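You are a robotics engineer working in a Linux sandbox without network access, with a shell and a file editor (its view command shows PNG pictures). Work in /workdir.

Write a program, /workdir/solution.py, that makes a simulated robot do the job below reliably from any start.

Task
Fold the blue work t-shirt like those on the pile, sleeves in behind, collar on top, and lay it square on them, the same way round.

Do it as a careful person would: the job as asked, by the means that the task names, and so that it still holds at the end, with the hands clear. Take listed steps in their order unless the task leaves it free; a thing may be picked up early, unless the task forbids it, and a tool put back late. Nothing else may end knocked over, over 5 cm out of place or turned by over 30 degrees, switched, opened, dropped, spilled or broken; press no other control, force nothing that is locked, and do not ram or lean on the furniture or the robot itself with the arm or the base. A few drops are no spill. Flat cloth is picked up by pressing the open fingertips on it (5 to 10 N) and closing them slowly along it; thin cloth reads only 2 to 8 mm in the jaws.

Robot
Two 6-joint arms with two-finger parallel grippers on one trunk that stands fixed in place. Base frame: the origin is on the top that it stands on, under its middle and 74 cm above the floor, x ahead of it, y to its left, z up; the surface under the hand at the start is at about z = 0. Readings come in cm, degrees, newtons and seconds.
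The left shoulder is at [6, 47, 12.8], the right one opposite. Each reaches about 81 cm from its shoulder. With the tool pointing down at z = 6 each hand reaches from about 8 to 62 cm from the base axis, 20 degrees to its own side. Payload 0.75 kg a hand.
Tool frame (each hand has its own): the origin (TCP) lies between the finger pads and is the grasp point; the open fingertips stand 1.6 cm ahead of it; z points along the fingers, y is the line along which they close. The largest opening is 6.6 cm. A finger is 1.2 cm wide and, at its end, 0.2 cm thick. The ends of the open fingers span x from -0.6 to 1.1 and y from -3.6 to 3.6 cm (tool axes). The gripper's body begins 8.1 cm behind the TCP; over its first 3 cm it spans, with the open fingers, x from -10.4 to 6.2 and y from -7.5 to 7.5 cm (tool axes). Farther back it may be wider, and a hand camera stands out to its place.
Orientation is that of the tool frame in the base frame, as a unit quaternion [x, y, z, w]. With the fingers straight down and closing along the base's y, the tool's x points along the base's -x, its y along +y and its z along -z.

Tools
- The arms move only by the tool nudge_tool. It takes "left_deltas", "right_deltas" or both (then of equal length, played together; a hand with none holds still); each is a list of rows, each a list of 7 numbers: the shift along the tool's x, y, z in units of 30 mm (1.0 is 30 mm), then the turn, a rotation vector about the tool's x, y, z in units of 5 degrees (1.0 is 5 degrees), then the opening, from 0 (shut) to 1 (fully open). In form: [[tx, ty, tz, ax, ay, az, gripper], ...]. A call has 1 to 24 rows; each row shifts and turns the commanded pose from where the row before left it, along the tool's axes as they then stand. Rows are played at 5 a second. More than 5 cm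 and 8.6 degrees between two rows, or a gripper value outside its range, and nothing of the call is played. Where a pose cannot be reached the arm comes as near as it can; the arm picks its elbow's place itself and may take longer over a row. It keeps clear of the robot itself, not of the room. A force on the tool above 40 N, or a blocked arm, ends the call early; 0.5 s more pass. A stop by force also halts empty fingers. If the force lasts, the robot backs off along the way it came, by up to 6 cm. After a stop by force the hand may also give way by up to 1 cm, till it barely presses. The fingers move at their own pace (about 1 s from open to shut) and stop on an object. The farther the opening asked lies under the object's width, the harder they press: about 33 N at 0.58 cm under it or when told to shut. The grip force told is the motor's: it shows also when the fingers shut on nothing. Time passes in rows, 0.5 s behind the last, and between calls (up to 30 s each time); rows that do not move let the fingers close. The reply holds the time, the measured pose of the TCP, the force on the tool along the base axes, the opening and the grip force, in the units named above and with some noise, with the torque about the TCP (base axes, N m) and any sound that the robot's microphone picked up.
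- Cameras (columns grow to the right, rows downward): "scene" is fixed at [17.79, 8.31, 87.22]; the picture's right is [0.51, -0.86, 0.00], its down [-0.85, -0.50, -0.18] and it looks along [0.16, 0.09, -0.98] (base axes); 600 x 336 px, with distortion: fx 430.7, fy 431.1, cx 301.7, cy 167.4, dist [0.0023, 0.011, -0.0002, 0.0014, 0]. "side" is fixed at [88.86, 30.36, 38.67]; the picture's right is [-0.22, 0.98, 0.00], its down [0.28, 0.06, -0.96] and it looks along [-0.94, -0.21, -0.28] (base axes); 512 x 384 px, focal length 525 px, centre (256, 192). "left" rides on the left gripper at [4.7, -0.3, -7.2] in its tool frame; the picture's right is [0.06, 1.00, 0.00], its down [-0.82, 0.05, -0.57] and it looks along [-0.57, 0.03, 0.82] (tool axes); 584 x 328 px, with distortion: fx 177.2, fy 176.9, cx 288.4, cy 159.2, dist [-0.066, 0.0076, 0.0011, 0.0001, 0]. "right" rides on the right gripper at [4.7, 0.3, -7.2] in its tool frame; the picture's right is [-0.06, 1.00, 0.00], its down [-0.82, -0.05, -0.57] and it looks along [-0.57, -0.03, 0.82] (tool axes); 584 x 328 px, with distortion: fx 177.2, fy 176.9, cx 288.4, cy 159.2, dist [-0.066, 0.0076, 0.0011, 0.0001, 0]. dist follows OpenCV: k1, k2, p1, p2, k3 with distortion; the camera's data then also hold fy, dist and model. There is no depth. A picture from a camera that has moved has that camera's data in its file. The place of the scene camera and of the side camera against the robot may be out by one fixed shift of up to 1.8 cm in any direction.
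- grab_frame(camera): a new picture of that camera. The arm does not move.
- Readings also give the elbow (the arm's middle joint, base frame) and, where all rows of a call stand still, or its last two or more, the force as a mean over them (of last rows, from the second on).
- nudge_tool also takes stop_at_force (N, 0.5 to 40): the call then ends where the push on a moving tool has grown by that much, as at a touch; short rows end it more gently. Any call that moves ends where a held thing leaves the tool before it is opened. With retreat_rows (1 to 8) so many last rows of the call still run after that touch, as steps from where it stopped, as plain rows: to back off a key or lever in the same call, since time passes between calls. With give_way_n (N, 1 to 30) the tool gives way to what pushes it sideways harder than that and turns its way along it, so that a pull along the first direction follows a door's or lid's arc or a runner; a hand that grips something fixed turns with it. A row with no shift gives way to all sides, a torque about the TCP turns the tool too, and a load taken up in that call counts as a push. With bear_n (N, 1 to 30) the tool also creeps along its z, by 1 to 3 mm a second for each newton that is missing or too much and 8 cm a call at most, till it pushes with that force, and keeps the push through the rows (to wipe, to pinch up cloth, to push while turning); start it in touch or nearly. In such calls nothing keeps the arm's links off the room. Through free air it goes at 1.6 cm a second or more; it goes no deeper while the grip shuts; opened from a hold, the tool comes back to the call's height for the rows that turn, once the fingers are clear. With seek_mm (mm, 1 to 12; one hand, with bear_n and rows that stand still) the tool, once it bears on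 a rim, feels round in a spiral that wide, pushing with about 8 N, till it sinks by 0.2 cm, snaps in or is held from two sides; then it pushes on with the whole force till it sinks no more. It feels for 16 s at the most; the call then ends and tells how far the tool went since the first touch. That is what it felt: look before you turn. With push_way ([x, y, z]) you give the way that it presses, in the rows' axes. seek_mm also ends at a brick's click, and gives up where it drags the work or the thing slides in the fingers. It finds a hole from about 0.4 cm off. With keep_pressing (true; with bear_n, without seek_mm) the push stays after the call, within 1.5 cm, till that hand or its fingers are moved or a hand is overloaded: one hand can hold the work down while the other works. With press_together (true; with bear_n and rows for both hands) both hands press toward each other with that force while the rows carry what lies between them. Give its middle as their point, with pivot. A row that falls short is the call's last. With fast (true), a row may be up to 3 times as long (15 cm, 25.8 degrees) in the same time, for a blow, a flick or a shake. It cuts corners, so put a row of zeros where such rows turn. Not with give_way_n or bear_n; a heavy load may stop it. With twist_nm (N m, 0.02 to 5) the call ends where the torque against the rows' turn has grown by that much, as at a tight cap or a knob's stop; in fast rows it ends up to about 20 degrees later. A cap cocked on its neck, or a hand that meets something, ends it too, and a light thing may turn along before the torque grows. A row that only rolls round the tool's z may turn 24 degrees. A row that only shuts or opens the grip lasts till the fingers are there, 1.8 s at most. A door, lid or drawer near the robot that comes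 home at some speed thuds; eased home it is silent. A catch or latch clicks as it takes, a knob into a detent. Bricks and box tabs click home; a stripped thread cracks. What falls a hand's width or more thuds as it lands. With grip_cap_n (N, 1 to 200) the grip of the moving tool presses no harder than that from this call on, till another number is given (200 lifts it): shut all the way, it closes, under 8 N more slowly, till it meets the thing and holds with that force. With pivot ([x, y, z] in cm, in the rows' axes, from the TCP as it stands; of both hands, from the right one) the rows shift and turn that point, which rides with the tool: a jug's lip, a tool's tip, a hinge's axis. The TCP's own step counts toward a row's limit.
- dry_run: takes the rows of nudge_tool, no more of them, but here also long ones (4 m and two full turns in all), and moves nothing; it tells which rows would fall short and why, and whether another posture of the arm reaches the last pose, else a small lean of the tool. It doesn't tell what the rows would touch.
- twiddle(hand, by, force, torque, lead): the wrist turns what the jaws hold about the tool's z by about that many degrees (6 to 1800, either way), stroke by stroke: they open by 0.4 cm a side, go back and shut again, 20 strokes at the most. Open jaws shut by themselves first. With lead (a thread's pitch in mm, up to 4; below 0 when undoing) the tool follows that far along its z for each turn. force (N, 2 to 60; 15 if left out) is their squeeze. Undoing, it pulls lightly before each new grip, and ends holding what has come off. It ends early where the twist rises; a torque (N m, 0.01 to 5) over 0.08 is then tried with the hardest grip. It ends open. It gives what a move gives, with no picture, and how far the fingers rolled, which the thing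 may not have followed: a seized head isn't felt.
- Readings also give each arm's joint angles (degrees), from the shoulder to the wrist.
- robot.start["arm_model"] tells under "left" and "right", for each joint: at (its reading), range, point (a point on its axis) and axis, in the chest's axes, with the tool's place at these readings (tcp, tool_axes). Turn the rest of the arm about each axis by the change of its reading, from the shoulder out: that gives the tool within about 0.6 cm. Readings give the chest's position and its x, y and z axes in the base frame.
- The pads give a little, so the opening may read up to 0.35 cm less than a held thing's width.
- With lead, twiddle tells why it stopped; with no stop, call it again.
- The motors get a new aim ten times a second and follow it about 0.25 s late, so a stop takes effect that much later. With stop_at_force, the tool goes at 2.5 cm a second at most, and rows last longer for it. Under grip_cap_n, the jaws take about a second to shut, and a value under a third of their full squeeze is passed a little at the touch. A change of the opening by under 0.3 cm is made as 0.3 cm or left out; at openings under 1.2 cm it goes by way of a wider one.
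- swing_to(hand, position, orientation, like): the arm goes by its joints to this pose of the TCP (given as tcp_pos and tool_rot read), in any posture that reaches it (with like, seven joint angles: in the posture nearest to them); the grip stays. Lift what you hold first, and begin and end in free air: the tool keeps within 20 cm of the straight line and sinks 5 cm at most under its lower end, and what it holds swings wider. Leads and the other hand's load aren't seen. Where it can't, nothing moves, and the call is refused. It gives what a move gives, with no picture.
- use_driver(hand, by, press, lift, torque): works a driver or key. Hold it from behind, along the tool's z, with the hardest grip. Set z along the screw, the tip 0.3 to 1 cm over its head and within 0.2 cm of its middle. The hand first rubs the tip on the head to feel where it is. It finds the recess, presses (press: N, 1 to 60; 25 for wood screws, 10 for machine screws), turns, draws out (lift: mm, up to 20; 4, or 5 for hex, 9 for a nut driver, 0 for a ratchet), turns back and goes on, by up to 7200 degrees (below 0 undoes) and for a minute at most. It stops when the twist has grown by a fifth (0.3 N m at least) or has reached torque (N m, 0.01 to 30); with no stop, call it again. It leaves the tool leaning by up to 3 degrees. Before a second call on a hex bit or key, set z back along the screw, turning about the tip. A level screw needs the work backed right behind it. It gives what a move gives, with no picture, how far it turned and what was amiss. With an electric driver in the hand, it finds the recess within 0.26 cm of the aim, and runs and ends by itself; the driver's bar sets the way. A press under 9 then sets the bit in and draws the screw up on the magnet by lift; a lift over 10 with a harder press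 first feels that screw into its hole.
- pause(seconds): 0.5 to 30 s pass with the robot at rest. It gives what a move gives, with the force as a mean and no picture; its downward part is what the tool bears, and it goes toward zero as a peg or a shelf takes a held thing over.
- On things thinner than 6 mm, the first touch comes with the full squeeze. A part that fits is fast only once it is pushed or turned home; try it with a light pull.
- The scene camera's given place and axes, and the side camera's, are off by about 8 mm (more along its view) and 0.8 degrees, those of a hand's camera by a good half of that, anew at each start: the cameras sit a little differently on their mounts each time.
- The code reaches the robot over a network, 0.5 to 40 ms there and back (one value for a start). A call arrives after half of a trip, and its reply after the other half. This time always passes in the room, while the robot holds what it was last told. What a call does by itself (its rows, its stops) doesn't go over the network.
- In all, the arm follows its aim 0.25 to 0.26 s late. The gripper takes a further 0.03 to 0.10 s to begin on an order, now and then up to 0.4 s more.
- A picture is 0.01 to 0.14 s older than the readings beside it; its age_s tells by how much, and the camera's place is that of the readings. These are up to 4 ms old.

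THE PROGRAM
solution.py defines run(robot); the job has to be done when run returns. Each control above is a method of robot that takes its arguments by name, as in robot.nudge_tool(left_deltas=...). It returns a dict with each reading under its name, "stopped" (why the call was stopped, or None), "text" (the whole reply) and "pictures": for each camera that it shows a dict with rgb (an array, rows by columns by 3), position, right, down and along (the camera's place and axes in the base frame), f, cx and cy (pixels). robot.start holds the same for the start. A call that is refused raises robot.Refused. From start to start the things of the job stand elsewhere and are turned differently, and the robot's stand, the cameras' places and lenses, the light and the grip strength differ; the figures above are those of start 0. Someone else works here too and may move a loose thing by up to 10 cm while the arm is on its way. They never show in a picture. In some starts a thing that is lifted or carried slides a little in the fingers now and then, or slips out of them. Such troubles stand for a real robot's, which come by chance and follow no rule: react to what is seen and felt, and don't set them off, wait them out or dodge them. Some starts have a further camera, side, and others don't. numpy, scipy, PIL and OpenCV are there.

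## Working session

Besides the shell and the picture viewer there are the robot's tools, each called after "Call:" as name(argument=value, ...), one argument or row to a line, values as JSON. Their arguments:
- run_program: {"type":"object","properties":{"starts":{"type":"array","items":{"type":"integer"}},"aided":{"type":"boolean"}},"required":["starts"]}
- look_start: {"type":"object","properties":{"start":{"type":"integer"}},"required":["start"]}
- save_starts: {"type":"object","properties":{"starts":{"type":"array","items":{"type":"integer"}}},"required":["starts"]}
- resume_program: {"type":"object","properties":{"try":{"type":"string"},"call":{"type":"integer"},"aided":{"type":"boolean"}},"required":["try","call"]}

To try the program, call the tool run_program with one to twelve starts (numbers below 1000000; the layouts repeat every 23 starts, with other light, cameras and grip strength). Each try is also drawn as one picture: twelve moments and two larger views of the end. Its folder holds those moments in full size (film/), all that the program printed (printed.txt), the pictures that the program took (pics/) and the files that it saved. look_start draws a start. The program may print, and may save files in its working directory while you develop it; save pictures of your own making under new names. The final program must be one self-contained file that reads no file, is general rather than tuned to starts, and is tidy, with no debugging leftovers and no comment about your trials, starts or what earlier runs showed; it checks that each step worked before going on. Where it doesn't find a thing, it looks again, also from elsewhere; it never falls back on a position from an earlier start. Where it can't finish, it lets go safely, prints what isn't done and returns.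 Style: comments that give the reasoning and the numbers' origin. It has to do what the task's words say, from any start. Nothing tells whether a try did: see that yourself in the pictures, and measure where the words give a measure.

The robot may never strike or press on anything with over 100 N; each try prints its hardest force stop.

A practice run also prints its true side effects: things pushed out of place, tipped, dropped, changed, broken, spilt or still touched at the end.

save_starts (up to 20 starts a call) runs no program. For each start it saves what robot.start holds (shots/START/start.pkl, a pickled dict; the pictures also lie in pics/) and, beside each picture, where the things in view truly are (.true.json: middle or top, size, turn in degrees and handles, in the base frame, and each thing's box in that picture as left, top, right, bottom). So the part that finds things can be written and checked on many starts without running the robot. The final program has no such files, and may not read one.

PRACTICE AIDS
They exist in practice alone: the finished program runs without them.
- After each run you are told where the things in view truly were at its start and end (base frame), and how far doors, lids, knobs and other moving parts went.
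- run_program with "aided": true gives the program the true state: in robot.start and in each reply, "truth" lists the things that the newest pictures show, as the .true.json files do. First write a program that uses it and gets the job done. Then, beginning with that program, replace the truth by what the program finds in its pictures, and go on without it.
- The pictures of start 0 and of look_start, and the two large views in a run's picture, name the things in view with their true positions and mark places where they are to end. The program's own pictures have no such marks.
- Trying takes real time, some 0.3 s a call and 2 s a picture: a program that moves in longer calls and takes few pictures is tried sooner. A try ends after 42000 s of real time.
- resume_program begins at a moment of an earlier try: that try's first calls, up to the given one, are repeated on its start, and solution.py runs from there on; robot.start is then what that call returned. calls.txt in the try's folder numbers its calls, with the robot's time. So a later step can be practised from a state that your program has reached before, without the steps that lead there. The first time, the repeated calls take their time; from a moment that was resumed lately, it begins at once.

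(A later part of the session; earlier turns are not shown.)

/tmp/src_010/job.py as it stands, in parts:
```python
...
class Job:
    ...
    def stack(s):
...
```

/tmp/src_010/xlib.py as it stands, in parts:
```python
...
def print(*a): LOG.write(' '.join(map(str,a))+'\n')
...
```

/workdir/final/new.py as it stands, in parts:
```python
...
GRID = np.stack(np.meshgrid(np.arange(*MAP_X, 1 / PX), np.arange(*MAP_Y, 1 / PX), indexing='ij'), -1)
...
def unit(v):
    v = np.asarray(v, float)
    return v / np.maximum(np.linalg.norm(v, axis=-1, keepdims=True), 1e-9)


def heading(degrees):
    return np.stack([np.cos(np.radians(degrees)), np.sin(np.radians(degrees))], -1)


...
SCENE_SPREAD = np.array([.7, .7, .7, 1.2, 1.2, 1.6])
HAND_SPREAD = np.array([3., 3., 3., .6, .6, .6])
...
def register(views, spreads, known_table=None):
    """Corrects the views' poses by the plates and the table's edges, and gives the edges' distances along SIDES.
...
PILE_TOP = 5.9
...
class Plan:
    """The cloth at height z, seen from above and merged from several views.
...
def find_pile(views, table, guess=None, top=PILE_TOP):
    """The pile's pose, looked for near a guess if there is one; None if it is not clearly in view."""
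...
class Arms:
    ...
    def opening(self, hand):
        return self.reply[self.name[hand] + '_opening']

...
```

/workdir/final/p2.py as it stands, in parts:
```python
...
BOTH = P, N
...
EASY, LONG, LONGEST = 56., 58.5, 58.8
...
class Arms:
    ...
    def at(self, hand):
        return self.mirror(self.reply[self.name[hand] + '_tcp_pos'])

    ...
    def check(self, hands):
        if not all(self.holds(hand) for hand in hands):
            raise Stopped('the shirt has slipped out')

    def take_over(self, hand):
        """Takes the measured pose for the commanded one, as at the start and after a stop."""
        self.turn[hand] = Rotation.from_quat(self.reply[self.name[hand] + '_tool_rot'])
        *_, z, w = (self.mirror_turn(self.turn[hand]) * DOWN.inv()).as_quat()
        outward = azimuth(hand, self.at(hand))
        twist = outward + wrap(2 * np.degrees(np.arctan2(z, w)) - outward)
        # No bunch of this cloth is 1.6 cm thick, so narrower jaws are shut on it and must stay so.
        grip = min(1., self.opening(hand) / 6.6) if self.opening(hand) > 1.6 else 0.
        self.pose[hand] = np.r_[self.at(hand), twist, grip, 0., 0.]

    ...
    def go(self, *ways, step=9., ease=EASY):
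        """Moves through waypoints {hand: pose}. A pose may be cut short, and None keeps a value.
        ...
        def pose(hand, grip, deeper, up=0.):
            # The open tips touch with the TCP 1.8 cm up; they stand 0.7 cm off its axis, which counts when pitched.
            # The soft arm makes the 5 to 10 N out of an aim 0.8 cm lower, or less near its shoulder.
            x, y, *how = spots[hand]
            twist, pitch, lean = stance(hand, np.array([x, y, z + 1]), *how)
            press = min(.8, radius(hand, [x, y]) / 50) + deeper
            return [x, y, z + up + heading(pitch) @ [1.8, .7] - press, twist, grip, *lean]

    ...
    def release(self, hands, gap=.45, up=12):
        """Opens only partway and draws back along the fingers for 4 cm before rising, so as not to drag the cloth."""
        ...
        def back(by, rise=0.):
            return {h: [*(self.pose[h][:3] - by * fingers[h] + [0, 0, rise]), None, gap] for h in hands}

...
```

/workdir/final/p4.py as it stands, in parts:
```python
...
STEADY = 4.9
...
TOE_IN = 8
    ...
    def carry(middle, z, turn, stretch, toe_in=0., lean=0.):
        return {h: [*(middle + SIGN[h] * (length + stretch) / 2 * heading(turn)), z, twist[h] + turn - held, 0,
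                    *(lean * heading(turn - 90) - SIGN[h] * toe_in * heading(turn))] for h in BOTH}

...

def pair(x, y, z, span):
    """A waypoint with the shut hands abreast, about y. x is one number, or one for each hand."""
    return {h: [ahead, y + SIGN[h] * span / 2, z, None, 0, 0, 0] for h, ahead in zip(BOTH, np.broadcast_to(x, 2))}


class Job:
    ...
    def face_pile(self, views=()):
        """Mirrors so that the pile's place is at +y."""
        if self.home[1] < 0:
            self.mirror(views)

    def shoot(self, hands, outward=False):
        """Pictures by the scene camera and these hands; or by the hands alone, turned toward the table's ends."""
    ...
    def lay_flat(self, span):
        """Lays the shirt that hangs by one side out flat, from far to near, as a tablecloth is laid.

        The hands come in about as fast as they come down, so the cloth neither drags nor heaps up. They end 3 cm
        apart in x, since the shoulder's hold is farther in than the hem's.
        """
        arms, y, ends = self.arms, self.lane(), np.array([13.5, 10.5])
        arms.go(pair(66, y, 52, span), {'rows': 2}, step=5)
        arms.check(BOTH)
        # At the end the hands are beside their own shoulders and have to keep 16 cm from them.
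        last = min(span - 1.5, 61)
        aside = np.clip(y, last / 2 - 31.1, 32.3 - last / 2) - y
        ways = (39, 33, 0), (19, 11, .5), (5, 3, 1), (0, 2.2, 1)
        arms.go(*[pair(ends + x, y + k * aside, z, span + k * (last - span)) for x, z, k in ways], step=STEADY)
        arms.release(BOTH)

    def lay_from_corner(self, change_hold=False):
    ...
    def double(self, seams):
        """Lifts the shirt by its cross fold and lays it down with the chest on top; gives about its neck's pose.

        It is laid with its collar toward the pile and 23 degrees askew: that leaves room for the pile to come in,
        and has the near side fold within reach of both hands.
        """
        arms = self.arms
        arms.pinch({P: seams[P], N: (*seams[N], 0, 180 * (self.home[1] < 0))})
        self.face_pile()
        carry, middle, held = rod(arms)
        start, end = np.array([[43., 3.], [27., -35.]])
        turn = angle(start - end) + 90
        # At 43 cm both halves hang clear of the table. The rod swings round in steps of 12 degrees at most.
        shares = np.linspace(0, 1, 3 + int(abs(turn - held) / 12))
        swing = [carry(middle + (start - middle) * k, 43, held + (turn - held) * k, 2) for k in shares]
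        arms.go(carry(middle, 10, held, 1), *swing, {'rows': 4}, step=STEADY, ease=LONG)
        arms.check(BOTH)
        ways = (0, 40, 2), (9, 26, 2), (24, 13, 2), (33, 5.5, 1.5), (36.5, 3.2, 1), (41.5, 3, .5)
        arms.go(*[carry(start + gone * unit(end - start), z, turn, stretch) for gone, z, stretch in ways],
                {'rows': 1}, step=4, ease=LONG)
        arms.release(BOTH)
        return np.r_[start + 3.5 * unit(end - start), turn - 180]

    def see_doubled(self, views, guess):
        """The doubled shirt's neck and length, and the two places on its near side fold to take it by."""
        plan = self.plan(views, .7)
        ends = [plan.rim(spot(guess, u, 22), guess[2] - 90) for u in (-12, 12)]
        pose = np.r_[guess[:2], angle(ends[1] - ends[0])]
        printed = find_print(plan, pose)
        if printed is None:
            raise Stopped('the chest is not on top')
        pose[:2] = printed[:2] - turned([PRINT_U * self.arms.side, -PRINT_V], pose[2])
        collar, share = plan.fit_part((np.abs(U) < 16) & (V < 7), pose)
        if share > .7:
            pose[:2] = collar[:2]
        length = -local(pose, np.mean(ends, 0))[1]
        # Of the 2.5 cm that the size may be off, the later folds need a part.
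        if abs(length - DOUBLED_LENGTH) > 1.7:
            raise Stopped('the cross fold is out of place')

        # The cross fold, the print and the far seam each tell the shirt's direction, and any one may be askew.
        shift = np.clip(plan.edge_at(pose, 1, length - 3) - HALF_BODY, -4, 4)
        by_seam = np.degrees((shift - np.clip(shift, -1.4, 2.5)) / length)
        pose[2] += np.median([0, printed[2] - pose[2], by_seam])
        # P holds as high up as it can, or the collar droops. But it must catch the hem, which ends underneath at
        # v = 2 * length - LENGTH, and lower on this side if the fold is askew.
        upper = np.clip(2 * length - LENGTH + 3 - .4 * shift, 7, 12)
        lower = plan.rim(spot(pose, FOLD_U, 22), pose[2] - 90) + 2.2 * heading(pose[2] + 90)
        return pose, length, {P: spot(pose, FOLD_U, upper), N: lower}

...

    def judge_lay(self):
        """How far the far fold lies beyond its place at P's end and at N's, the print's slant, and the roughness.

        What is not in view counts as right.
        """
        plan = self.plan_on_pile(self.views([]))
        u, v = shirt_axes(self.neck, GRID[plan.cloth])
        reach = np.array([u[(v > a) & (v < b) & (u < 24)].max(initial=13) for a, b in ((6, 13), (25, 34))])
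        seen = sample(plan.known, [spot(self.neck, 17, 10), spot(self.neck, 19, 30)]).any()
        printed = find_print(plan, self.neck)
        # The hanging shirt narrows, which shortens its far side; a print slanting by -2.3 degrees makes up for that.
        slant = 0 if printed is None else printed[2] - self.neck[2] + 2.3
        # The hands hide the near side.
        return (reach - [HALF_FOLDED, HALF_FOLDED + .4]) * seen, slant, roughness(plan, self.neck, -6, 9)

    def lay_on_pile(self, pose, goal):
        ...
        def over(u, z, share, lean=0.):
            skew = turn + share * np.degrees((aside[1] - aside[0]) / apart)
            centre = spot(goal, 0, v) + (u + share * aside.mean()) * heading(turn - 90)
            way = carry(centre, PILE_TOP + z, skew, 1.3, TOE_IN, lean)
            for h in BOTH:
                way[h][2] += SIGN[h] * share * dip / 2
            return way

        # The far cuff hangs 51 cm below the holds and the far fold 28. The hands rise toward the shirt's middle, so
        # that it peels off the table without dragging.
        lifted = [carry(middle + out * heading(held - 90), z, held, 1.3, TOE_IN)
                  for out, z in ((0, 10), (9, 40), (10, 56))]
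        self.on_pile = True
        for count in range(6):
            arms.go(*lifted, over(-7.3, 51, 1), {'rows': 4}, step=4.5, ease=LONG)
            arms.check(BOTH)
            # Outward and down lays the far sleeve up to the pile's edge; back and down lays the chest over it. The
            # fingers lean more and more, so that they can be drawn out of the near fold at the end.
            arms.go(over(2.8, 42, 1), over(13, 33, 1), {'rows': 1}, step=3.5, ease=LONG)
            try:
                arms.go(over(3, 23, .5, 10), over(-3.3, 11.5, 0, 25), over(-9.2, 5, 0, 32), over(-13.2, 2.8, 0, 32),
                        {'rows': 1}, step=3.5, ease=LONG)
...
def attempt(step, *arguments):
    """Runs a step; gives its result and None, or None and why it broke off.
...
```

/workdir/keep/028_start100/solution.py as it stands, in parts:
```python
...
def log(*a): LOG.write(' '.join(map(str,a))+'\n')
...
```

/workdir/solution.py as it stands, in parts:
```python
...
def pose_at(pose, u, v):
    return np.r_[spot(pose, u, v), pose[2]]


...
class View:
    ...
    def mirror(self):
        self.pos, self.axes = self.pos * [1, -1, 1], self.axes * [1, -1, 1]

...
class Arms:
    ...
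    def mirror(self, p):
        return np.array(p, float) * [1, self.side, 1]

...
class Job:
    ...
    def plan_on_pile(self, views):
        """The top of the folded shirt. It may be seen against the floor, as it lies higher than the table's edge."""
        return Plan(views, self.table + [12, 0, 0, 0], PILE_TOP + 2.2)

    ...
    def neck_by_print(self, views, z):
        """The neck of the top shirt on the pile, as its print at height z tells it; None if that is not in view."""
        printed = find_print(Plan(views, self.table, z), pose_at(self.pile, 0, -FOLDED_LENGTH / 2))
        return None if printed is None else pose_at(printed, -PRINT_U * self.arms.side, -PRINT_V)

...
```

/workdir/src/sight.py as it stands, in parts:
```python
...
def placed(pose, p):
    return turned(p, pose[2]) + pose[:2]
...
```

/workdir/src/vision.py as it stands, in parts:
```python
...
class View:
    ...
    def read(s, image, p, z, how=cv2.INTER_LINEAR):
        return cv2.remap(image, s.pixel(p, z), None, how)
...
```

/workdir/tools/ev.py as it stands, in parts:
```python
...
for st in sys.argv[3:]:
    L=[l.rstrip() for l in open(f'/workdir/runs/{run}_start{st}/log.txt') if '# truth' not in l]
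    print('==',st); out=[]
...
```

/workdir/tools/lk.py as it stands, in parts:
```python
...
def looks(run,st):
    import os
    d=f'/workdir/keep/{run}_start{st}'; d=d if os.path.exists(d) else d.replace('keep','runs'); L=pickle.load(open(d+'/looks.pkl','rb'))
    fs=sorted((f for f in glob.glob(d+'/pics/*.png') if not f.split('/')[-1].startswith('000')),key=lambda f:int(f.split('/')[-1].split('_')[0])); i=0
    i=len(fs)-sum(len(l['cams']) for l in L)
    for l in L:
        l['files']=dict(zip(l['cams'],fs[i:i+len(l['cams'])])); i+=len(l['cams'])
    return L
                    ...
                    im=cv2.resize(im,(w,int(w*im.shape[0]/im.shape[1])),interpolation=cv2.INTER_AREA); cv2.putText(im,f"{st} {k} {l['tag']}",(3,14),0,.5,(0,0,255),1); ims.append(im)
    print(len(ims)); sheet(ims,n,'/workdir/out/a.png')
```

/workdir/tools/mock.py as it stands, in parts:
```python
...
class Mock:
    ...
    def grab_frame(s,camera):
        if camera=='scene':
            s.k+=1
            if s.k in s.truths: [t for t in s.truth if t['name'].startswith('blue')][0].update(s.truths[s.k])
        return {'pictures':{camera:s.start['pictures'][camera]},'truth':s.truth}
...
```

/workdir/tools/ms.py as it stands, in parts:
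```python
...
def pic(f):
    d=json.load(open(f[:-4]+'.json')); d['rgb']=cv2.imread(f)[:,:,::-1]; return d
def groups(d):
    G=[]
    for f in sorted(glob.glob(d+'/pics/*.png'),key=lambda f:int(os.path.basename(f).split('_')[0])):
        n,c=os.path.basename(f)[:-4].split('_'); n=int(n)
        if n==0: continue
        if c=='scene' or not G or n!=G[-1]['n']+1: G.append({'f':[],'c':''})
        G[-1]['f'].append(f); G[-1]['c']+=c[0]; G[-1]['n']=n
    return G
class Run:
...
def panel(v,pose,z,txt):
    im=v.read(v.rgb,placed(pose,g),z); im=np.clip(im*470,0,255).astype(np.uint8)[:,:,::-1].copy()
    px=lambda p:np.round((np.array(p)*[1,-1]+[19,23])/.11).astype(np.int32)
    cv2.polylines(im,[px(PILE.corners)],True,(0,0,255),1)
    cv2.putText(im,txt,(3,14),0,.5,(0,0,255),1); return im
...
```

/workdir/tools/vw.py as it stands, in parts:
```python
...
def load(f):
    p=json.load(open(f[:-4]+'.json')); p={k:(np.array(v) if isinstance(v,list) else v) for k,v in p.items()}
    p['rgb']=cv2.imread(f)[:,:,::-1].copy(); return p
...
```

```bash
cd /workdir && cat > tools/dz.py <<'EOF'
import sys,re,os,glob; from ms import *
from lk import looks
gg=np.stack(np.meshgrid(np.arange(2,-40,-.25),np.arange(-32,32,.25),indexing='ij')[::-1],-1)
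out=[]
for d in sorted(glob.glob('/workdir/keep/02[589]_*')):
    run,st=os.path.basename(d).split('_start'); lines=open(d+'/log.txt').read().split('\n')
    try: L=looks(run,st)
    except Exception as e: continue
    for i,l in enumerate(lines):
        m=re.match(r'  # (\d+) tuck',l)
        if not m: continue
        hang=None; dbl=None
        for x in lines[i+1:i+28]:
            if x.startswith('t=') and hang is None:
                h=re.findall(r'([PN])(\[.*?\]) t\d+ e(\[.*?\]) F(\[.*?\]) o([\d.]+)',x)
                if len(h)==2 and eval(h[0][1])[2]>40: hang=h
            mm=re.match(r'  # (\d+) doubled (\{.*\})',x)
            if mm: dbl=mm; break
        if not(hang and dbl): continue
        c=[np.array(eval(h[1])[:3]) for h in hang]; e=[np.array(eval(h[2])) for h in hang]
        span=np.linalg.norm(c[0]-c[1]); short=span-np.linalg.norm(c[0]+e[0]-c[1]-e[1])
        info=eval(dbl[2]); lk=L[int(dbl[1])]; v=View(pic(lk['files']['scene']),lk['side'])
        im=np.clip(v.read(v.rgb,placed(np.array(info['pose']),gg),.7)*430,0,255).astype(np.uint8)[:,:,::-1].copy()
        cv2.putText(im,f'{st} span {span:.0f} short {short:.1f}',(3,14),0,.5,(0,0,255),1); out.append((short,im))
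out.sort(key=lambda o:o[0]); ims=[o[1] for o in out]; print(len(ims))
while len(ims)%7: ims.append(ims[0]*0)
cv2.imwrite('/workdir/out/a.png',np.vstack([np.hstack(ims[i:i+7]) for i in range(0,len(ims),7)]))
EOF
cd tools && python dz.py
```

```text
36
```

View /workdir/out/a.png

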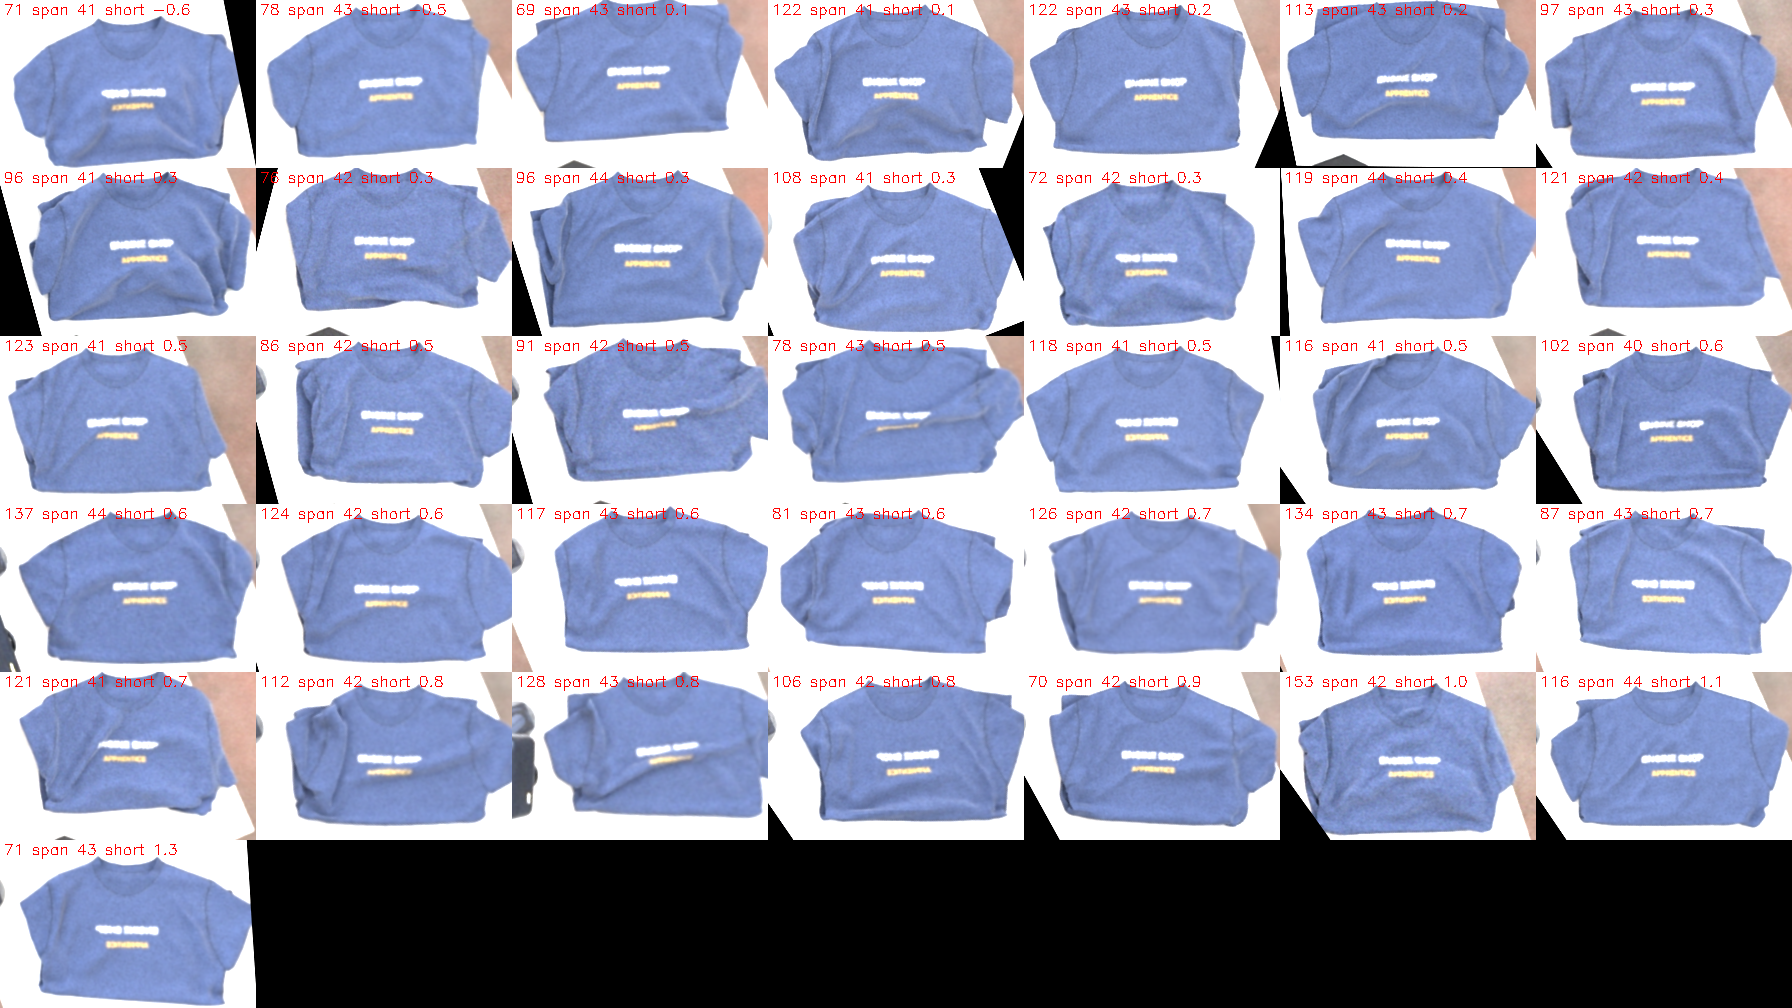

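```bash
cd /workdir && cat tools/mk.sh; grep -n "def double\|def stretch\|def check\|def flaw\|def roughness\|^PATIENCE" final/p?.py; cp -r final bak/final_031
python - <<'EOF'
import pickle,sys,glob
sys.path.insert(0,'tools'); from ms import groups
for tag in '168a 180a 170b 176c 174b 163a 165a 168b'.split():
    st=tag[:-1]; d=pickle.load(open(f'out/d031_{tag}.pkl','rb')); G=groups(f'keep/031_start{st}')
    C=[l.split() for l in open(f'keep/031_start{st}/calls.txt')]; C=[c for c in C if c[-1]=='grab_frame']
    n=0; out=[]
    for i,g in enumerate(G):
        n+=len(g['f'])
        if d['k']-7<=i<=d['j']: out.append(f"{g['c']}:{C[n-1][0]}@{float(C[n-1][1]):.0f}")
    print(tag,' '.join(out))
EOF
```

```text
cd /workdir/final && cat p1.py p2.py p3.py p4.py > new.py && awk 'length>120{print FILENAME": "FNR": "length}' new.py
final/p2.py:122:    def check(self, hands):
final/p3.py:134:def roughness(plan, neck, u_from, v_from):
final/p4.py:15:PATIENCE = 1800
final/p4.py:219:    def stretch(self, x, y, z, span, step, most):
final/p4.py:434:    def double(self, seams):
final/p4.py:596:    def flaw(self, views):
168a slr:74@144 slr:80@152 slr:86@163 slr:92@174 slr:98@185 slr:104@194 slr:110@202 slr:116@210 s:124@245 s:128@255 slr:137@269
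180a sl:53@91 sr:65@116 s:74@136 slr:88@165 srl:98@193 srl:104@202 srl:110@213 srl:116@224 s:126@266 srl:135@280
170b s:227@436 slr:234@447 s:239@466 slr:253@494 slr:262@520 slr:268@531 slr:274@542 slr:280@551 s:286@570 s:290@581 s:294@592 slr:303@605
176c sr:482@938 sl:494@956 s:503@976 s:513@996 srl:520@1006 slr:530@1030 slr:536@1044 slr:542@1054 s:550@1085 s:554@1095 s:558@1106 slr:567@1119
174b s:296@564 srl:311@589 s:318@611 srl:333@639 slr:343@668 slr:349@679 slr:355@690 slr:361@698 s:367@723 s:371@733 slr:380@747
163a sr:26@42 s:35@63 srl:48@86 srl:57@112 srl:63@121 srl:69@129 srl:75@138 srl:81@150 s:87@169 s:91@179 srl:100@192
165a slr:252@494 slr:258@501 slr:264@509 slr:270@520 slr:276@529 slr:282@537 slr:288@544 slr:294@553 s:306@605 s:310@616 s:314@626 s:318@636 slr:327@650
168b s:524@1033 slr:539@1063 s:547@1080 slr:561@1112 slr:570@1137 slr:576@1150 slr:582@1160 slr:588@1168 s:596@1209 s:600@1219 slr:609@1232
```

```bash
cd /workdir && sed -n 55,75p keep/031_start168/calls.txt | tr '\n' ';'; echo
python - <<'EOF'
import re
p='final/p2.py'; s=open(p).read()
s=s.replace('''    def take_over(self, hand):''','''    def span(self):
        return np.linalg.norm(self.at(P) - self.at(N))

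    def held_back(self):
        """How much closer the hands are than they are told to be.

        The force readings are too coarse to tell taut cloth, but it keeps the soft arms about 2 cm short.
        """
        return np.linalg.norm(self.pose[P][:3] - self.pose[N][:3]) - self.span()

    def take_over(self, hand):''',1)
open(p,'w').write(s)
p='final/p4.py'; s=open(p).read()
old=s[s.index("        # At 43 cm both halves hang clear"):s.index("        arms.release(BOTH)\n        return np.r_[start + 3.5")]
new='''        # At 43 cm both halves hang clear of the table. Wrinkles between the pinches leave the fold slack, and it
        # would come to lie as an arched ridge, so the hands part until it begins to hold them back.
        arms.go(carry(middle, 10, held, 1), carry(middle, 43, held, 2), step=STEADY, ease=LONG)
        taut = 2
        while arms.held_back() < 1.6 and taut < 8:
            print('taut', taut, round(arms.span(), 1), round(arms.held_back(), 2))  #T
            arms.check(BOTH)
            taut += 1.5
            arms.go(carry(middle, 43, held, taut), ease=LONG)
        print('taut', taut, round(arms.span(), 1), round(arms.held_back(), 2))  #T
        # The rod swings round in steps of 12 degrees at most.
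        shares = np.linspace(0, 1, 3 + int(abs(turn - held) / 12))[1:]
        arms.go(*[carry(middle + (start - middle) * k, 43, held + (turn - held) * k, taut) for k in shares],
                {'rows': 4}, step=STEADY, ease=LONG)
        print('hang', round(arms.span(), 1), round(arms.held_back(), 2))  #T
        arms.check(BOTH)
        ways = (0, 40, 0), (9, 26, 0), (24, 13, 0), (33, 5.5, .5), (36.5, 3.2, 1), (41.5, 3, 1.5)
        arms.go(*[carry(start + gone * unit(end - start), z, turn, taut - eased) for gone, z, eased in ways],
                {'rows': 1}, step=4, ease=LONG)
        print('down', round(arms.span(), 1), round(arms.held_back(), 2))  #T
'''
s=s.replace(old,new); open(p,'w').write(s)
EOF
cat > tools/exp_tail.py <<'EOF'


def run(robot):
    job = Job(robot)
    outward = job.shoot(BOTH, outward=True)
    views = job.shoot(BOTH) + outward
    job.table = register(views, np.array([SCENE_SPREAD] + [HAND_SPREAD] * 4))
    job.scene = copy.copy(views[0])
    plan = Plan(views, job.table, PILE_TOP)
    side = max((1, -1), key=lambda s: (plan.cloth & (GRID[..., 1] * s > 48)).sum())
    job.pile = find_pile(views, job.table, np.array([39, 53. * side, 90 * side]))
    job.home = job.pile.copy()
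    for name in 'see_doubled', 'judge_lay':
        def logged(*a, f=getattr(job, name), name=name):
            r = f(*a)
            print(name, [np.round(x, 3).tolist() for x in r if not isinstance(x, dict)], round(job.arms.span(), 1), round(job.arms.held_back(), 2))
            return r
        setattr(job, name, logged)
    job.make_room = lambda v: (job.face_pile(v), v)[1]
    print(attempt(job.fold, views[:3]))
    for t in robot.grab_frame(camera='scene').get('truth', []):
        print({k: t[k] for k in ('centre', 'yaw', 'corners', 'top_z', 'neck') if k in t})
EOF
sh tools/mk.sh; cat final/new.py tools/exp_tail.py > solution.py; python -c "import solution"
```

```text
55 106.4 s nudge_tool;56 106.4 s grab_frame;57 106.5 s grab_frame;58 106.5 s grab_frame;59 117.9 s nudge_tool;60 121.8 s nudge_tool;61 126.2 s nudge_tool;62 128.2 s nudge_tool;63 130.1 s nudge_tool;64 132.4 s nudge_tool;65 132.4 s grab_frame;66 132.4 s grab_frame;67 132.4 s grab_frame;68 136.0 s nudge_tool;69 141.3 s nudge_tool;70 142.1 s nudge_tool;71 144.2 s nudge_tool;72 144.2 s grab_frame;73 144.2 s grab_frame;74 144.2 s grab_frame;75 147.2 s nudge_tool;
```

Call:
resume_program(
  try="031_start168",
  call=58,
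  aided=true,
)

```text
start 168: the program ran to its end; ended at 235 s after 57 calls; force stops 0; side effects: tee pile was pushed out of place; picture: runs/032_start168/film.png
truly, at the start (base frame, cm): blue work t-shirt middle [35.7, -14.6, 4.4], its own corners (two of the hem, then the upper outer ends) [[37.1, -21.4, 0.1], [35.9, -0.4, 0.8], [41.6, -9.0, 0.1], [40.7, -12.8, 0.1]], the middle of its top edge [42.7, -7.3, 0.1], 14% lying open; folded blue t-shirt middle [35.5, 34.5, 4.9], turned 102.0 degrees; folded blue t-shirt middle [34.7, 33.7, 2.9], turned 103.0 degrees; folded blue t-shirt middle [35.1, 34.1, 0.9], turned 100.0 degrees
truly, at the end (base frame, cm): blue work t-shirt middle [38.7, 24.2, 7.3], its own corners (two of the hem, then the upper outer ends) [[35.8, 35.3, 6.1], [50.1, 40.3, 6.1], [38.1, 29.8, 6.0], [40.3, 33.1, 6.1]], the middle of its top edge [37.3, 40.2, 6.1], 28% lying open; folded blue t-shirt middle [39.7, 25.2, 4.9], turned 1.0 degrees
taut 2 40.4 1.05
taut 3.5 40.8 2.21
hang 41.3 1.66
down 40.3 1.22
see_doubled [[39.339, -5.852, -21.25], 35.2] 100.2 -0.16
see_doubled [[39.344, -5.865, -21.337], 35.139] 99.7 0.32
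judge_lay [[-0.114, 1.565], -4.362, 0.026000000536441803] 24.8 0.18
judge_lay [[0.671, -0.151], -5.242, 0.04500000178813934] 25.0 -0.06
judge_lay [[-0.63, -0.64], -4.378, 0.052000001072883606] 25.0 -0.07
('the shirt is not square with the one below', None)
{'centre': [38.7, 24.2, 7.3], 'corners': [[25.3, 39.5, 5.9], [27.2, 6.3, 7.3], [52.9, 13.5, 10.2], [51.7, 41.0, 7.9]], 'top_z': 10.4, 'neck': [37.3, 40.2, 6.1]}
{'centre': [39.7, 25.2, 4.9], 'yaw': 1.0}
```

Call:
resume_program(
  try="031_start180",
  call=88,
  aided=true,
)

```text
start 180: the program ran to its end; ended at 316 s after 70 calls; force stops 0; side effects: tee pile was pushed out of place; picture: runs/033_start180/film.png
truly, at the start (base frame, cm): blue work t-shirt middle [23.8, 19.5, 4.4], its own corners (two of the hem, then the upper outer ends) [[27.2, 25.6, 0.1], [14.3, 9.0, 0.8], [15.7, 19.2, 0.1], [18.9, 21.5, 0.1]], the middle of its top edge [13.8, 18.6, 0.1], 14% lying open; folded blue t-shirt middle [27.6, -17.6, 4.9], turned -92.0 degrees; folded blue t-shirt middle [28.9, -17.0, 2.9], turned -91.0 degrees; folded blue t-shirt middle [28.3, -18.0, 0.9], turned -93.0 degrees
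truly, at the end (base frame, cm): blue work t-shirt middle [36.1, -22.6, 7.2], its own corners (two of the hem, then the upper outer ends) [[40.4, -34.9, 6.0], [29.8, -36.6, 7.2], [36.4, -25.5, 7.2], [35.0, -23.6, 6.0]], the middle of its top edge [39.5, -40.9, 6.1], 30% lying open; folded blue t-shirt middle [36.4, -24.8, 4.9], turned -175.0 degrees
taut 2 41.6 -0.54
taut 3.5 42.7 -0.13
taut 5.0 43.9 0.25
taut 6.5 44.9 0.7
taut 8.0 45.8 1.31
hang 46.1 1.0
down 44.9 0.72
see_doubled [[40.159, -3.512, -21.64], 36.64] 99.0 1.0
see_doubled [[40.268, -3.606, -21.64], 36.553] 99.5 0.53
judge_lay [[0.609, 0.284], -3.863, 0.029999999329447746] 22.8 0.47
('the shirt is creased', None)
{'centre': [36.1, -22.6, 7.2], 'corners': [[52.5, -35.2, 7.3], [45.1, -5.1, 6.7], [19.6, -8.7, 7.6], [26.0, -40.8, 6.1]], 'top_z': 10.0, 'neck': [39.5, -40.9, 6.1]}
{'centre': [36.4, -24.8, 4.9], 'yaw': -175.0}
```

```bash
cd /workdir && cp bak/solution_030.py solution.py && cat > tools/mx.py <<'EOF'
"""mx.py DIR...: resumed tries: flat, doubled, first lay, result"""
from ms import *
import re
rows=[]
gg=np.stack(np.meshgrid(np.arange(8,-44,-.165),np.arange(-38,38,.165),indexing='ij')[::-1],-1)
for t in sys.argv[1:]:
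    d=glob.glob(f'/workdir/runs/{t}*')[0]; G=groups(d)
    while G[0]['c'] not in('lr','rl'): G=G[1:]
    V=[View(pic(f),1) for f in G[1]['f']+G[0]['f']]
    R=Run.__new__(Run); R.G=G; R.table=register(V,np.array([SCENE_SPREAD]+[HAND_SPREAD]*4)); R.sc=copy.copy(V[0])
    full=[i for i,x in enumerate(G) if len(x['c'])==3]; j,k=full[-1],full[-2]; s=1 if G[k]['c']=='slr' else -1
    def W(k):
        v=R.views(k)
        if s<0:
            for x in v: x.mirror()
        return v
    table=R.table[[0,1,3,2]] if s<0 else R.table; A=W(k)
    J=Job.__new__(Job); J.table=table; J.arms=type('A',(),{'side':s}); J.pile=find_pile(A,table,np.array([37,26,0.]))
    neck=pose_at(J.pile,0,-17.7); neck+=.8*(J.neck_by_print(A,PILE_TOP)-neck); c=pose_at(neck,0,17.7)
    pose=np.array(eval(re.findall(r'see_doubled \[(\[.*?\])',open(d+'/printed.txt').read())[-1]))
    top=lambda v,p:np.clip(v.read(v.rgb,p,.7)*430,0,255).astype(np.uint8)[:,:,::-1].copy()
    f=W(1)[0]
    ims=[top(f,gg*1.5+[30,27])[:,60:-60],top(A[0],placed(pose,gg)),panel(W(k+1)[0],c,8.2,'lay1'),panel(W(j-1)[0],c,8.2,f'lay{j-k-1}'),panel(W(j)[0],c,8.2,t)]
    rows.append(np.hstack([cv2.resize(i,(int(i.shape[1]*380/i.shape[0]),380),interpolation=cv2.INTER_AREA) for i in ims]))
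cv2.imwrite('/workdir/out/a.png',np.vstack(rows))
EOF
cd tools && python mx.py 032 033
```

```text
(no output)
```

View /workdir/out/a.png

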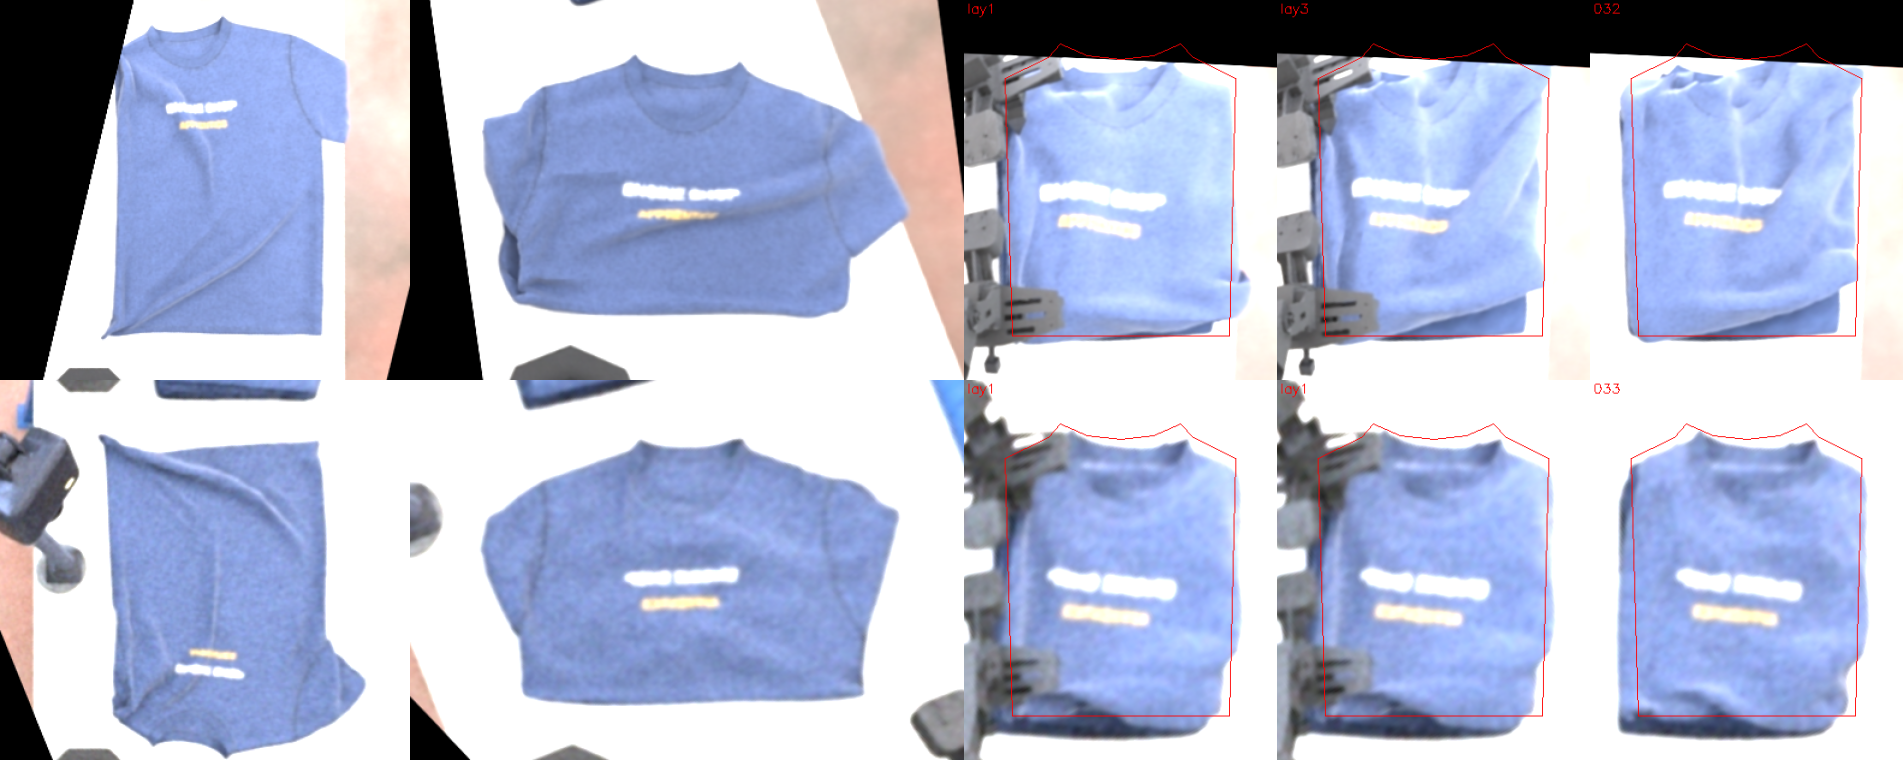

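```bash
cd /workdir && ls -l --time-style=+%T runs/032*/film.png runs/033*/film.png | awk '{print $6,$7}'; grep -n "" runs/032*/calls.txt | sed -n '1,3p;80,116p' | cut -d: -f2 | tr '\n' ';'; echo; tail -32 runs/033*/calls.txt | tr '\n' ';'
python - <<'EOF'
p='final/p4.py'; s=open(p).read()
old=s[s.index("        # At 43 cm both halves hang clear"):s.index("        # The rod swings round in steps")]
new='''        # At 43 cm both halves hang clear of the table.
        arms.go(carry(middle, 10, held, 1), carry(middle, 43, held, 2), step=STEADY, ease=LONG)
        taut = tauten(arms, lambda stretch: carry(middle, 43, held, stretch), 2, 8)
'''
s=s.replace(old,new)
s=s.replace('''def pair(x, y, z, span):''','''def tauten(arms, way, stretch, most):
    """Parts the hands, which are at way(stretch), until the fold between them begins to hold them back.

    Wrinkles and the arms' own errors can leave some cm of slack. A slack fold sags, the cloth under it hangs in
    swags, and these are laid down as ridges. Gives the stretch that was needed.
    """
    while arms.held_back() < 1.6 and stretch < most:
        print('taut', stretch, round(arms.span(), 1), round(arms.held_back(), 2), [arms.opening(h) for h in BOTH])  #T
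        arms.check(BOTH)
        stretch += 1.2
        arms.go(way(stretch), ease=LONG)
    print('taut', stretch, round(arms.span(), 1), round(arms.held_back(), 2), [arms.opening(h) for h in BOTH])  #T
    return stretch


def pair(x, y, z, span):''')
s=s.replace("way = carry(centre, PILE_TOP + z, skew, 1.3, TOE_IN, lean)","way = carry(centre, PILE_TOP + z, skew, taut, TOE_IN, lean)")
old=s[s.index("        lifted = [carry(middle + out"):s.index("        for count in range(6):")]
new='''        def raised(stretch, out=10, z=56):
            return carry(middle + out * heading(held - 90), z, held, stretch, TOE_IN)

        self.on_pile, lifted = True, ()
        arms.go(raised(1.3, 0, 10), raised(1.3, 9, 40), raised(1.3), step=4.5, ease=LONG)
        self.peek()  #T
        taut = tauten(arms, raised, 1.3, 6) - .5
        self.peek()  #T
'''
s=s.replace(old,new); open(p,'w').write(s)
p='tools/exp_tail.py'; s=open(p).read()
s=s.replace("    job.make_room =","""    def peek():
        for t in robot.grab_frame(camera='side' if 'side' in robot.start['pictures'] else 'scene').get('truth', []):
            if 'corners' in t:
                print('  ', {k: t[k] for k in ('corners', 'neck')})
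    job.peek = lambda: None
    job.make_room =""")
open(p,'w').write(s)
EOF
sh tools/mk.sh; cat final/new.py tools/exp_tail.py > solution.py; python -c "import solution"
```

```text
00:00:00 runs/032_start168/film.png
00:00:00 runs/033_start180/film.png
1 0.8 s nudge_tool;2 3.0 s nudge_tool;3 3.0 s grab_frame;80 152.0 s nudge_tool;81 152.0 s grab_frame;82 152.1 s grab_frame;83 152.1 s grab_frame;84 156.6 s nudge_tool;85 160.3 s nudge_tool;86 162.8 s nudge_tool;87 162.8 s grab_frame;88 162.9 s grab_frame;89 162.9 s grab_frame;90 176.0 s nudge_tool;91 177.5 s nudge_tool;92 186.9 s nudge_tool;93 192.2 s nudge_tool;94 193.6 s nudge_tool;95 195.9 s nudge_tool;96 199.4 s nudge_tool;97 199.5 s grab_frame;98 204.0 s nudge_tool;99 206.3 s nudge_tool;100 209.8 s nudge_tool;101 209.8 s grab_frame;102 214.3 s nudge_tool;103 216.7 s nudge_tool;104 220.2 s nudge_tool;105 220.2 s grab_frame;106 222.3 s nudge_tool;107 225.8 s nudge_tool;108 227.8 s nudge_tool;109 230.5 s nudge_tool;110 232.6 s nudge_tool;111 234.5 s nudge_tool;112 234.5 s grab_frame;113 234.5 s grab_frame;114 234.6 s grab_frame;115 235.1 s grab_frame;
127 234.8 s grab_frame;128 234.9 s grab_frame;129 238.3 s nudge_tool;130 240.4 s nudge_tool;131 243.1 s nudge_tool;132 243.1 s grab_frame;133 243.2 s grab_frame;134 243.2 s grab_frame;135 255.2 s nudge_tool;136 256.7 s nudge_tool;137 262.0 s nudge_tool;138 263.5 s nudge_tool;139 273.6 s nudge_tool;140 275.2 s nudge_tool;141 280.6 s nudge_tool;142 282.1 s nudge_tool;143 286.9 s nudge_tool;144 292.2 s nudge_tool;145 293.5 s nudge_tool;146 295.9 s nudge_tool;147 299.4 s nudge_tool;148 299.5 s grab_frame;149 301.6 s nudge_tool;150 305.1 s nudge_tool;151 307.5 s nudge_tool;152 310.2 s nudge_tool;153 312.8 s nudge_tool;154 314.6 s nudge_tool;155 314.6 s grab_frame;156 314.6 s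 grab_frame;157 314.6 s grab_frame;158 315.6 s grab_frame;
```

Call:
resume_program(
  try="031_start168",
  call=58,
  aided=true,
)

```text
start 168: the program ran to its end; ended at 243 s after 64 calls; force stops 0; side effects: tee pile was pushed out of place; picture: runs/034_start168/film.png
truly, at the start (base frame, cm): blue work t-shirt middle [35.7, -14.6, 4.4], its own corners (two of the hem, then the upper outer ends) [[37.1, -21.4, 0.1], [35.9, -0.4, 0.8], [41.6, -9.0, 0.1], [40.7, -12.8, 0.1]], the middle of its top edge [42.7, -7.3, 0.1], 14% lying open; folded blue t-shirt middle [35.5, 34.5, 4.9], turned 102.0 degrees; folded blue t-shirt middle [34.7, 33.7, 2.9], turned 103.0 degrees; folded blue t-shirt middle [35.1, 34.1, 0.9], turned 100.0 degrees
truly, at the end (base frame, cm): blue work t-shirt middle [37.1, 22.0, 7.2], its own corners (two of the hem, then the upper outer ends) [[33.3, 33.2, 6.3], [44.4, 38.2, 6.0], [39.5, 25.8, 6.0], [34.0, 31.3, 6.0]], the middle of its top edge [33.4, 38.1, 6.9], 29% lying open; folded blue t-shirt middle [38.3, 23.9, 4.9], turned 9.0 degrees
taut 2 40.3 0.99 [0.6, 0.36]
taut 3.2 40.4 2.07 [0.6, 0.36]
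hang 41.0 1.51
down 39.9 1.11
see_doubled [[39.839, -5.866, -22.383], 35.365] 100.2 -0.19
see_doubled [[39.821, -5.87, -22.49], 35.232] 99.4 0.63
taut 1.3 22.3 1.56 [0.62, 0.58]
taut 2.5 22.6 2.21 [0.62, 0.55]
judge_lay [[-1.0, 0.745], -6.276, 0.03099999949336052] 23.6 0.77
judge_lay [[0.122, -0.764], -4.185, 0.05400000140070915] 23.8 0.5
judge_lay [[0.207, 0.799], -1.611, 0.04699999839067459] 23.7 0.69
('the shirt is not square with the one below', None)
{'centre': [37.1, 22.0, 7.2], 'corners': [[21.9, 35.3, 5.1], [28.1, 2.8, 9.0], [55.0, 10.6, 5.9], [50.3, 38.9, 7.1]], 'top_z': 11.2, 'neck': [33.4, 38.1, 6.9]}
{'centre': [38.3, 23.9, 4.9], 'yaw': 9.0}
```

```bash
cd /workdir/tools && python mx.py 034
```

```text
(no output)
```

View /workdir/out/a.png

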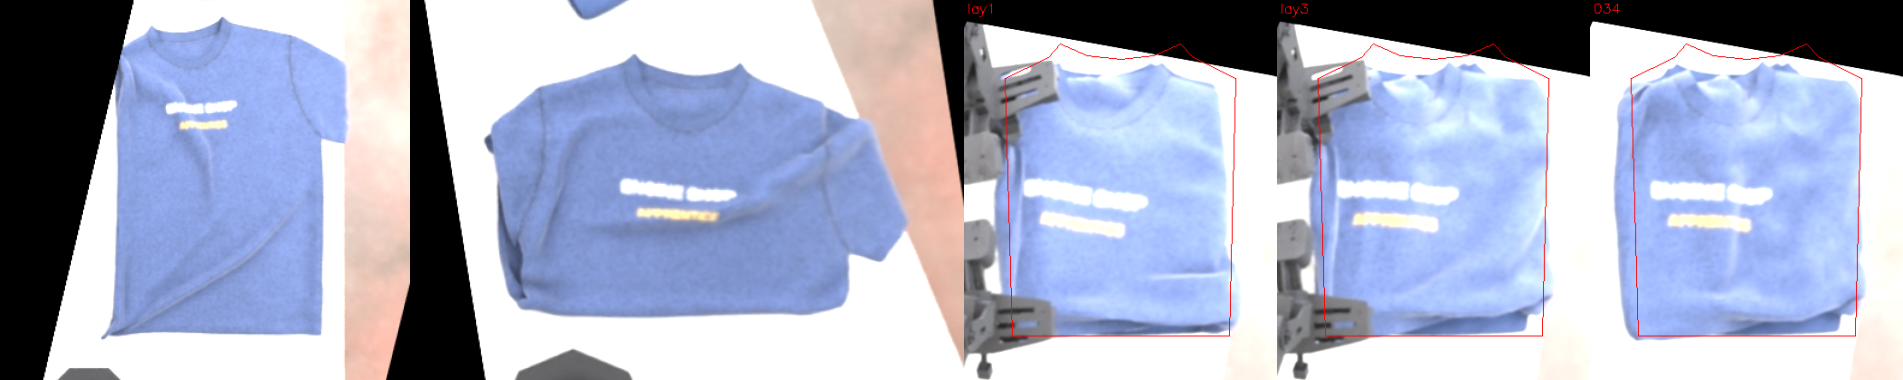

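```bash
cd /workdir && cp bak/solution_030.py solution.py && mkdir -p ds && cat > tools/mkds.py <<'EOF'
from ms import *
from lk import looks
def save(tag,B,table,neck,s,truth=None):
    J=Job.__new__(Job); J.table=table; pl=J.plan_on_pile(B[:1])
    pickle.dump(dict(rgb=pl.rgb.astype(np.float16),cloth=pl.cloth,distance=pl.distance.astype(np.float16),neck=neck,s=s,truth=truth,im=panel(B[0],pose_at(neck,0,17.7),8.2,tag)),open(f'/workdir/ds/{tag}.pkl','wb'))
def mir(v,s):
    if s<0:
        for x in v: x.mirror()
    return v
if sys.argv[1]=='new':
    Rs={}
    for f in sorted(glob.glob('/workdir/out/d031_*.pkl')):
        tag=f.split('_')[-1][:-4]; st=tag[:-1]; R=Rs[st]=Rs.get(st) or Run('031',st); d=pickle.load(open(f,'rb'))
        save(tag,mir(R.views(d['j']),d['s']),R.table[[0,1,3,2]] if d['s']<0 else R.table,d['neck'],d['s'])
    for t in '032','033','034':
        d=glob.glob(f'/workdir/runs/{t}*')[0]; G=groups(d)
        if not G: continue
        while G[0]['c'] not in('lr','rl'): G=G[1:]
        V=[View(pic(f),1) for f in G[1]['f']+G[0]['f']]
        R=Run.__new__(Run); R.G=G; R.table=register(V,np.array([SCENE_SPREAD]+[HAND_SPREAD]*4)); R.sc=copy.copy(V[0])
        full=[i for i,x in enumerate(G) if len(x['c'])==3]; j,k=full[-1],full[-2]; s=1 if G[k]['c']=='slr' else -1
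        table=R.table[[0,1,3,2]] if s<0 else R.table; A=mir(R.views(k),s)
        J=Job.__new__(Job); J.table=table; J.arms=type('A',(),{'side':s}); J.pile=find_pile(A,table,np.array([37,26,0.]))
        neck=pose_at(J.pile,0,-17.7); neck+=.8*(J.neck_by_print(A,PILE_TOP)-neck); save('r'+t,mir(R.views(j),s),table,neck,s)
else:
    import re
    for d in sorted(glob.glob('/workdir/keep/02[589]_*')):
        run,st=os.path.basename(d).split('_start')
        try: L=looks(run,st)
        except Exception: continue
        necks={int(k):eval(x) for k,x in re.findall(r'# (\d+) ready (\{.*\})',open(d+'/log.txt').read())}
        l0=next(x for x in L if 'scene' in x['files']); V0=None
        for n,(k,info) in enumerate(necks.items()):
            j=k+1; lone=0
            while j<len(L) and not {'scene','left','right'}<=set(L[j]['files']): j+=1; lone+=1
            if j>=len(L) or not lone or 'neck' not in info: continue
            if V0 is None:
                V0=[View(pic(f),1) for c,f in l0['files'].items() if c!='side']; register(V0,np.array([SCENE_SPREAD]+[HAND_SPREAD]*(len(V0)-1)))
            v=View(pic(L[j]['files']['scene']),1); v.pos,v.axes=V0[0].pos,V0[0].axes
            print(st,L[j]['tag'],end='; ')
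            save(f'{st}{"abcde"[n]}',mir([v],L[j]['side']),L[j]['table'],np.array(info['neck']),L[j]['side'],L[j].get('truth'))
EOF
cd tools; (python mkds.py new > /tmp/m1.txt 2>&1 &  python mkds.py old > /tmp/m2.txt 2>&1; wait); tail -5 /tmp/m1.txt /tmp/m2.txt | cut -c1-900; ls ../ds | wc -l
```

```text
54tail: option used in invalid context -- 5
```

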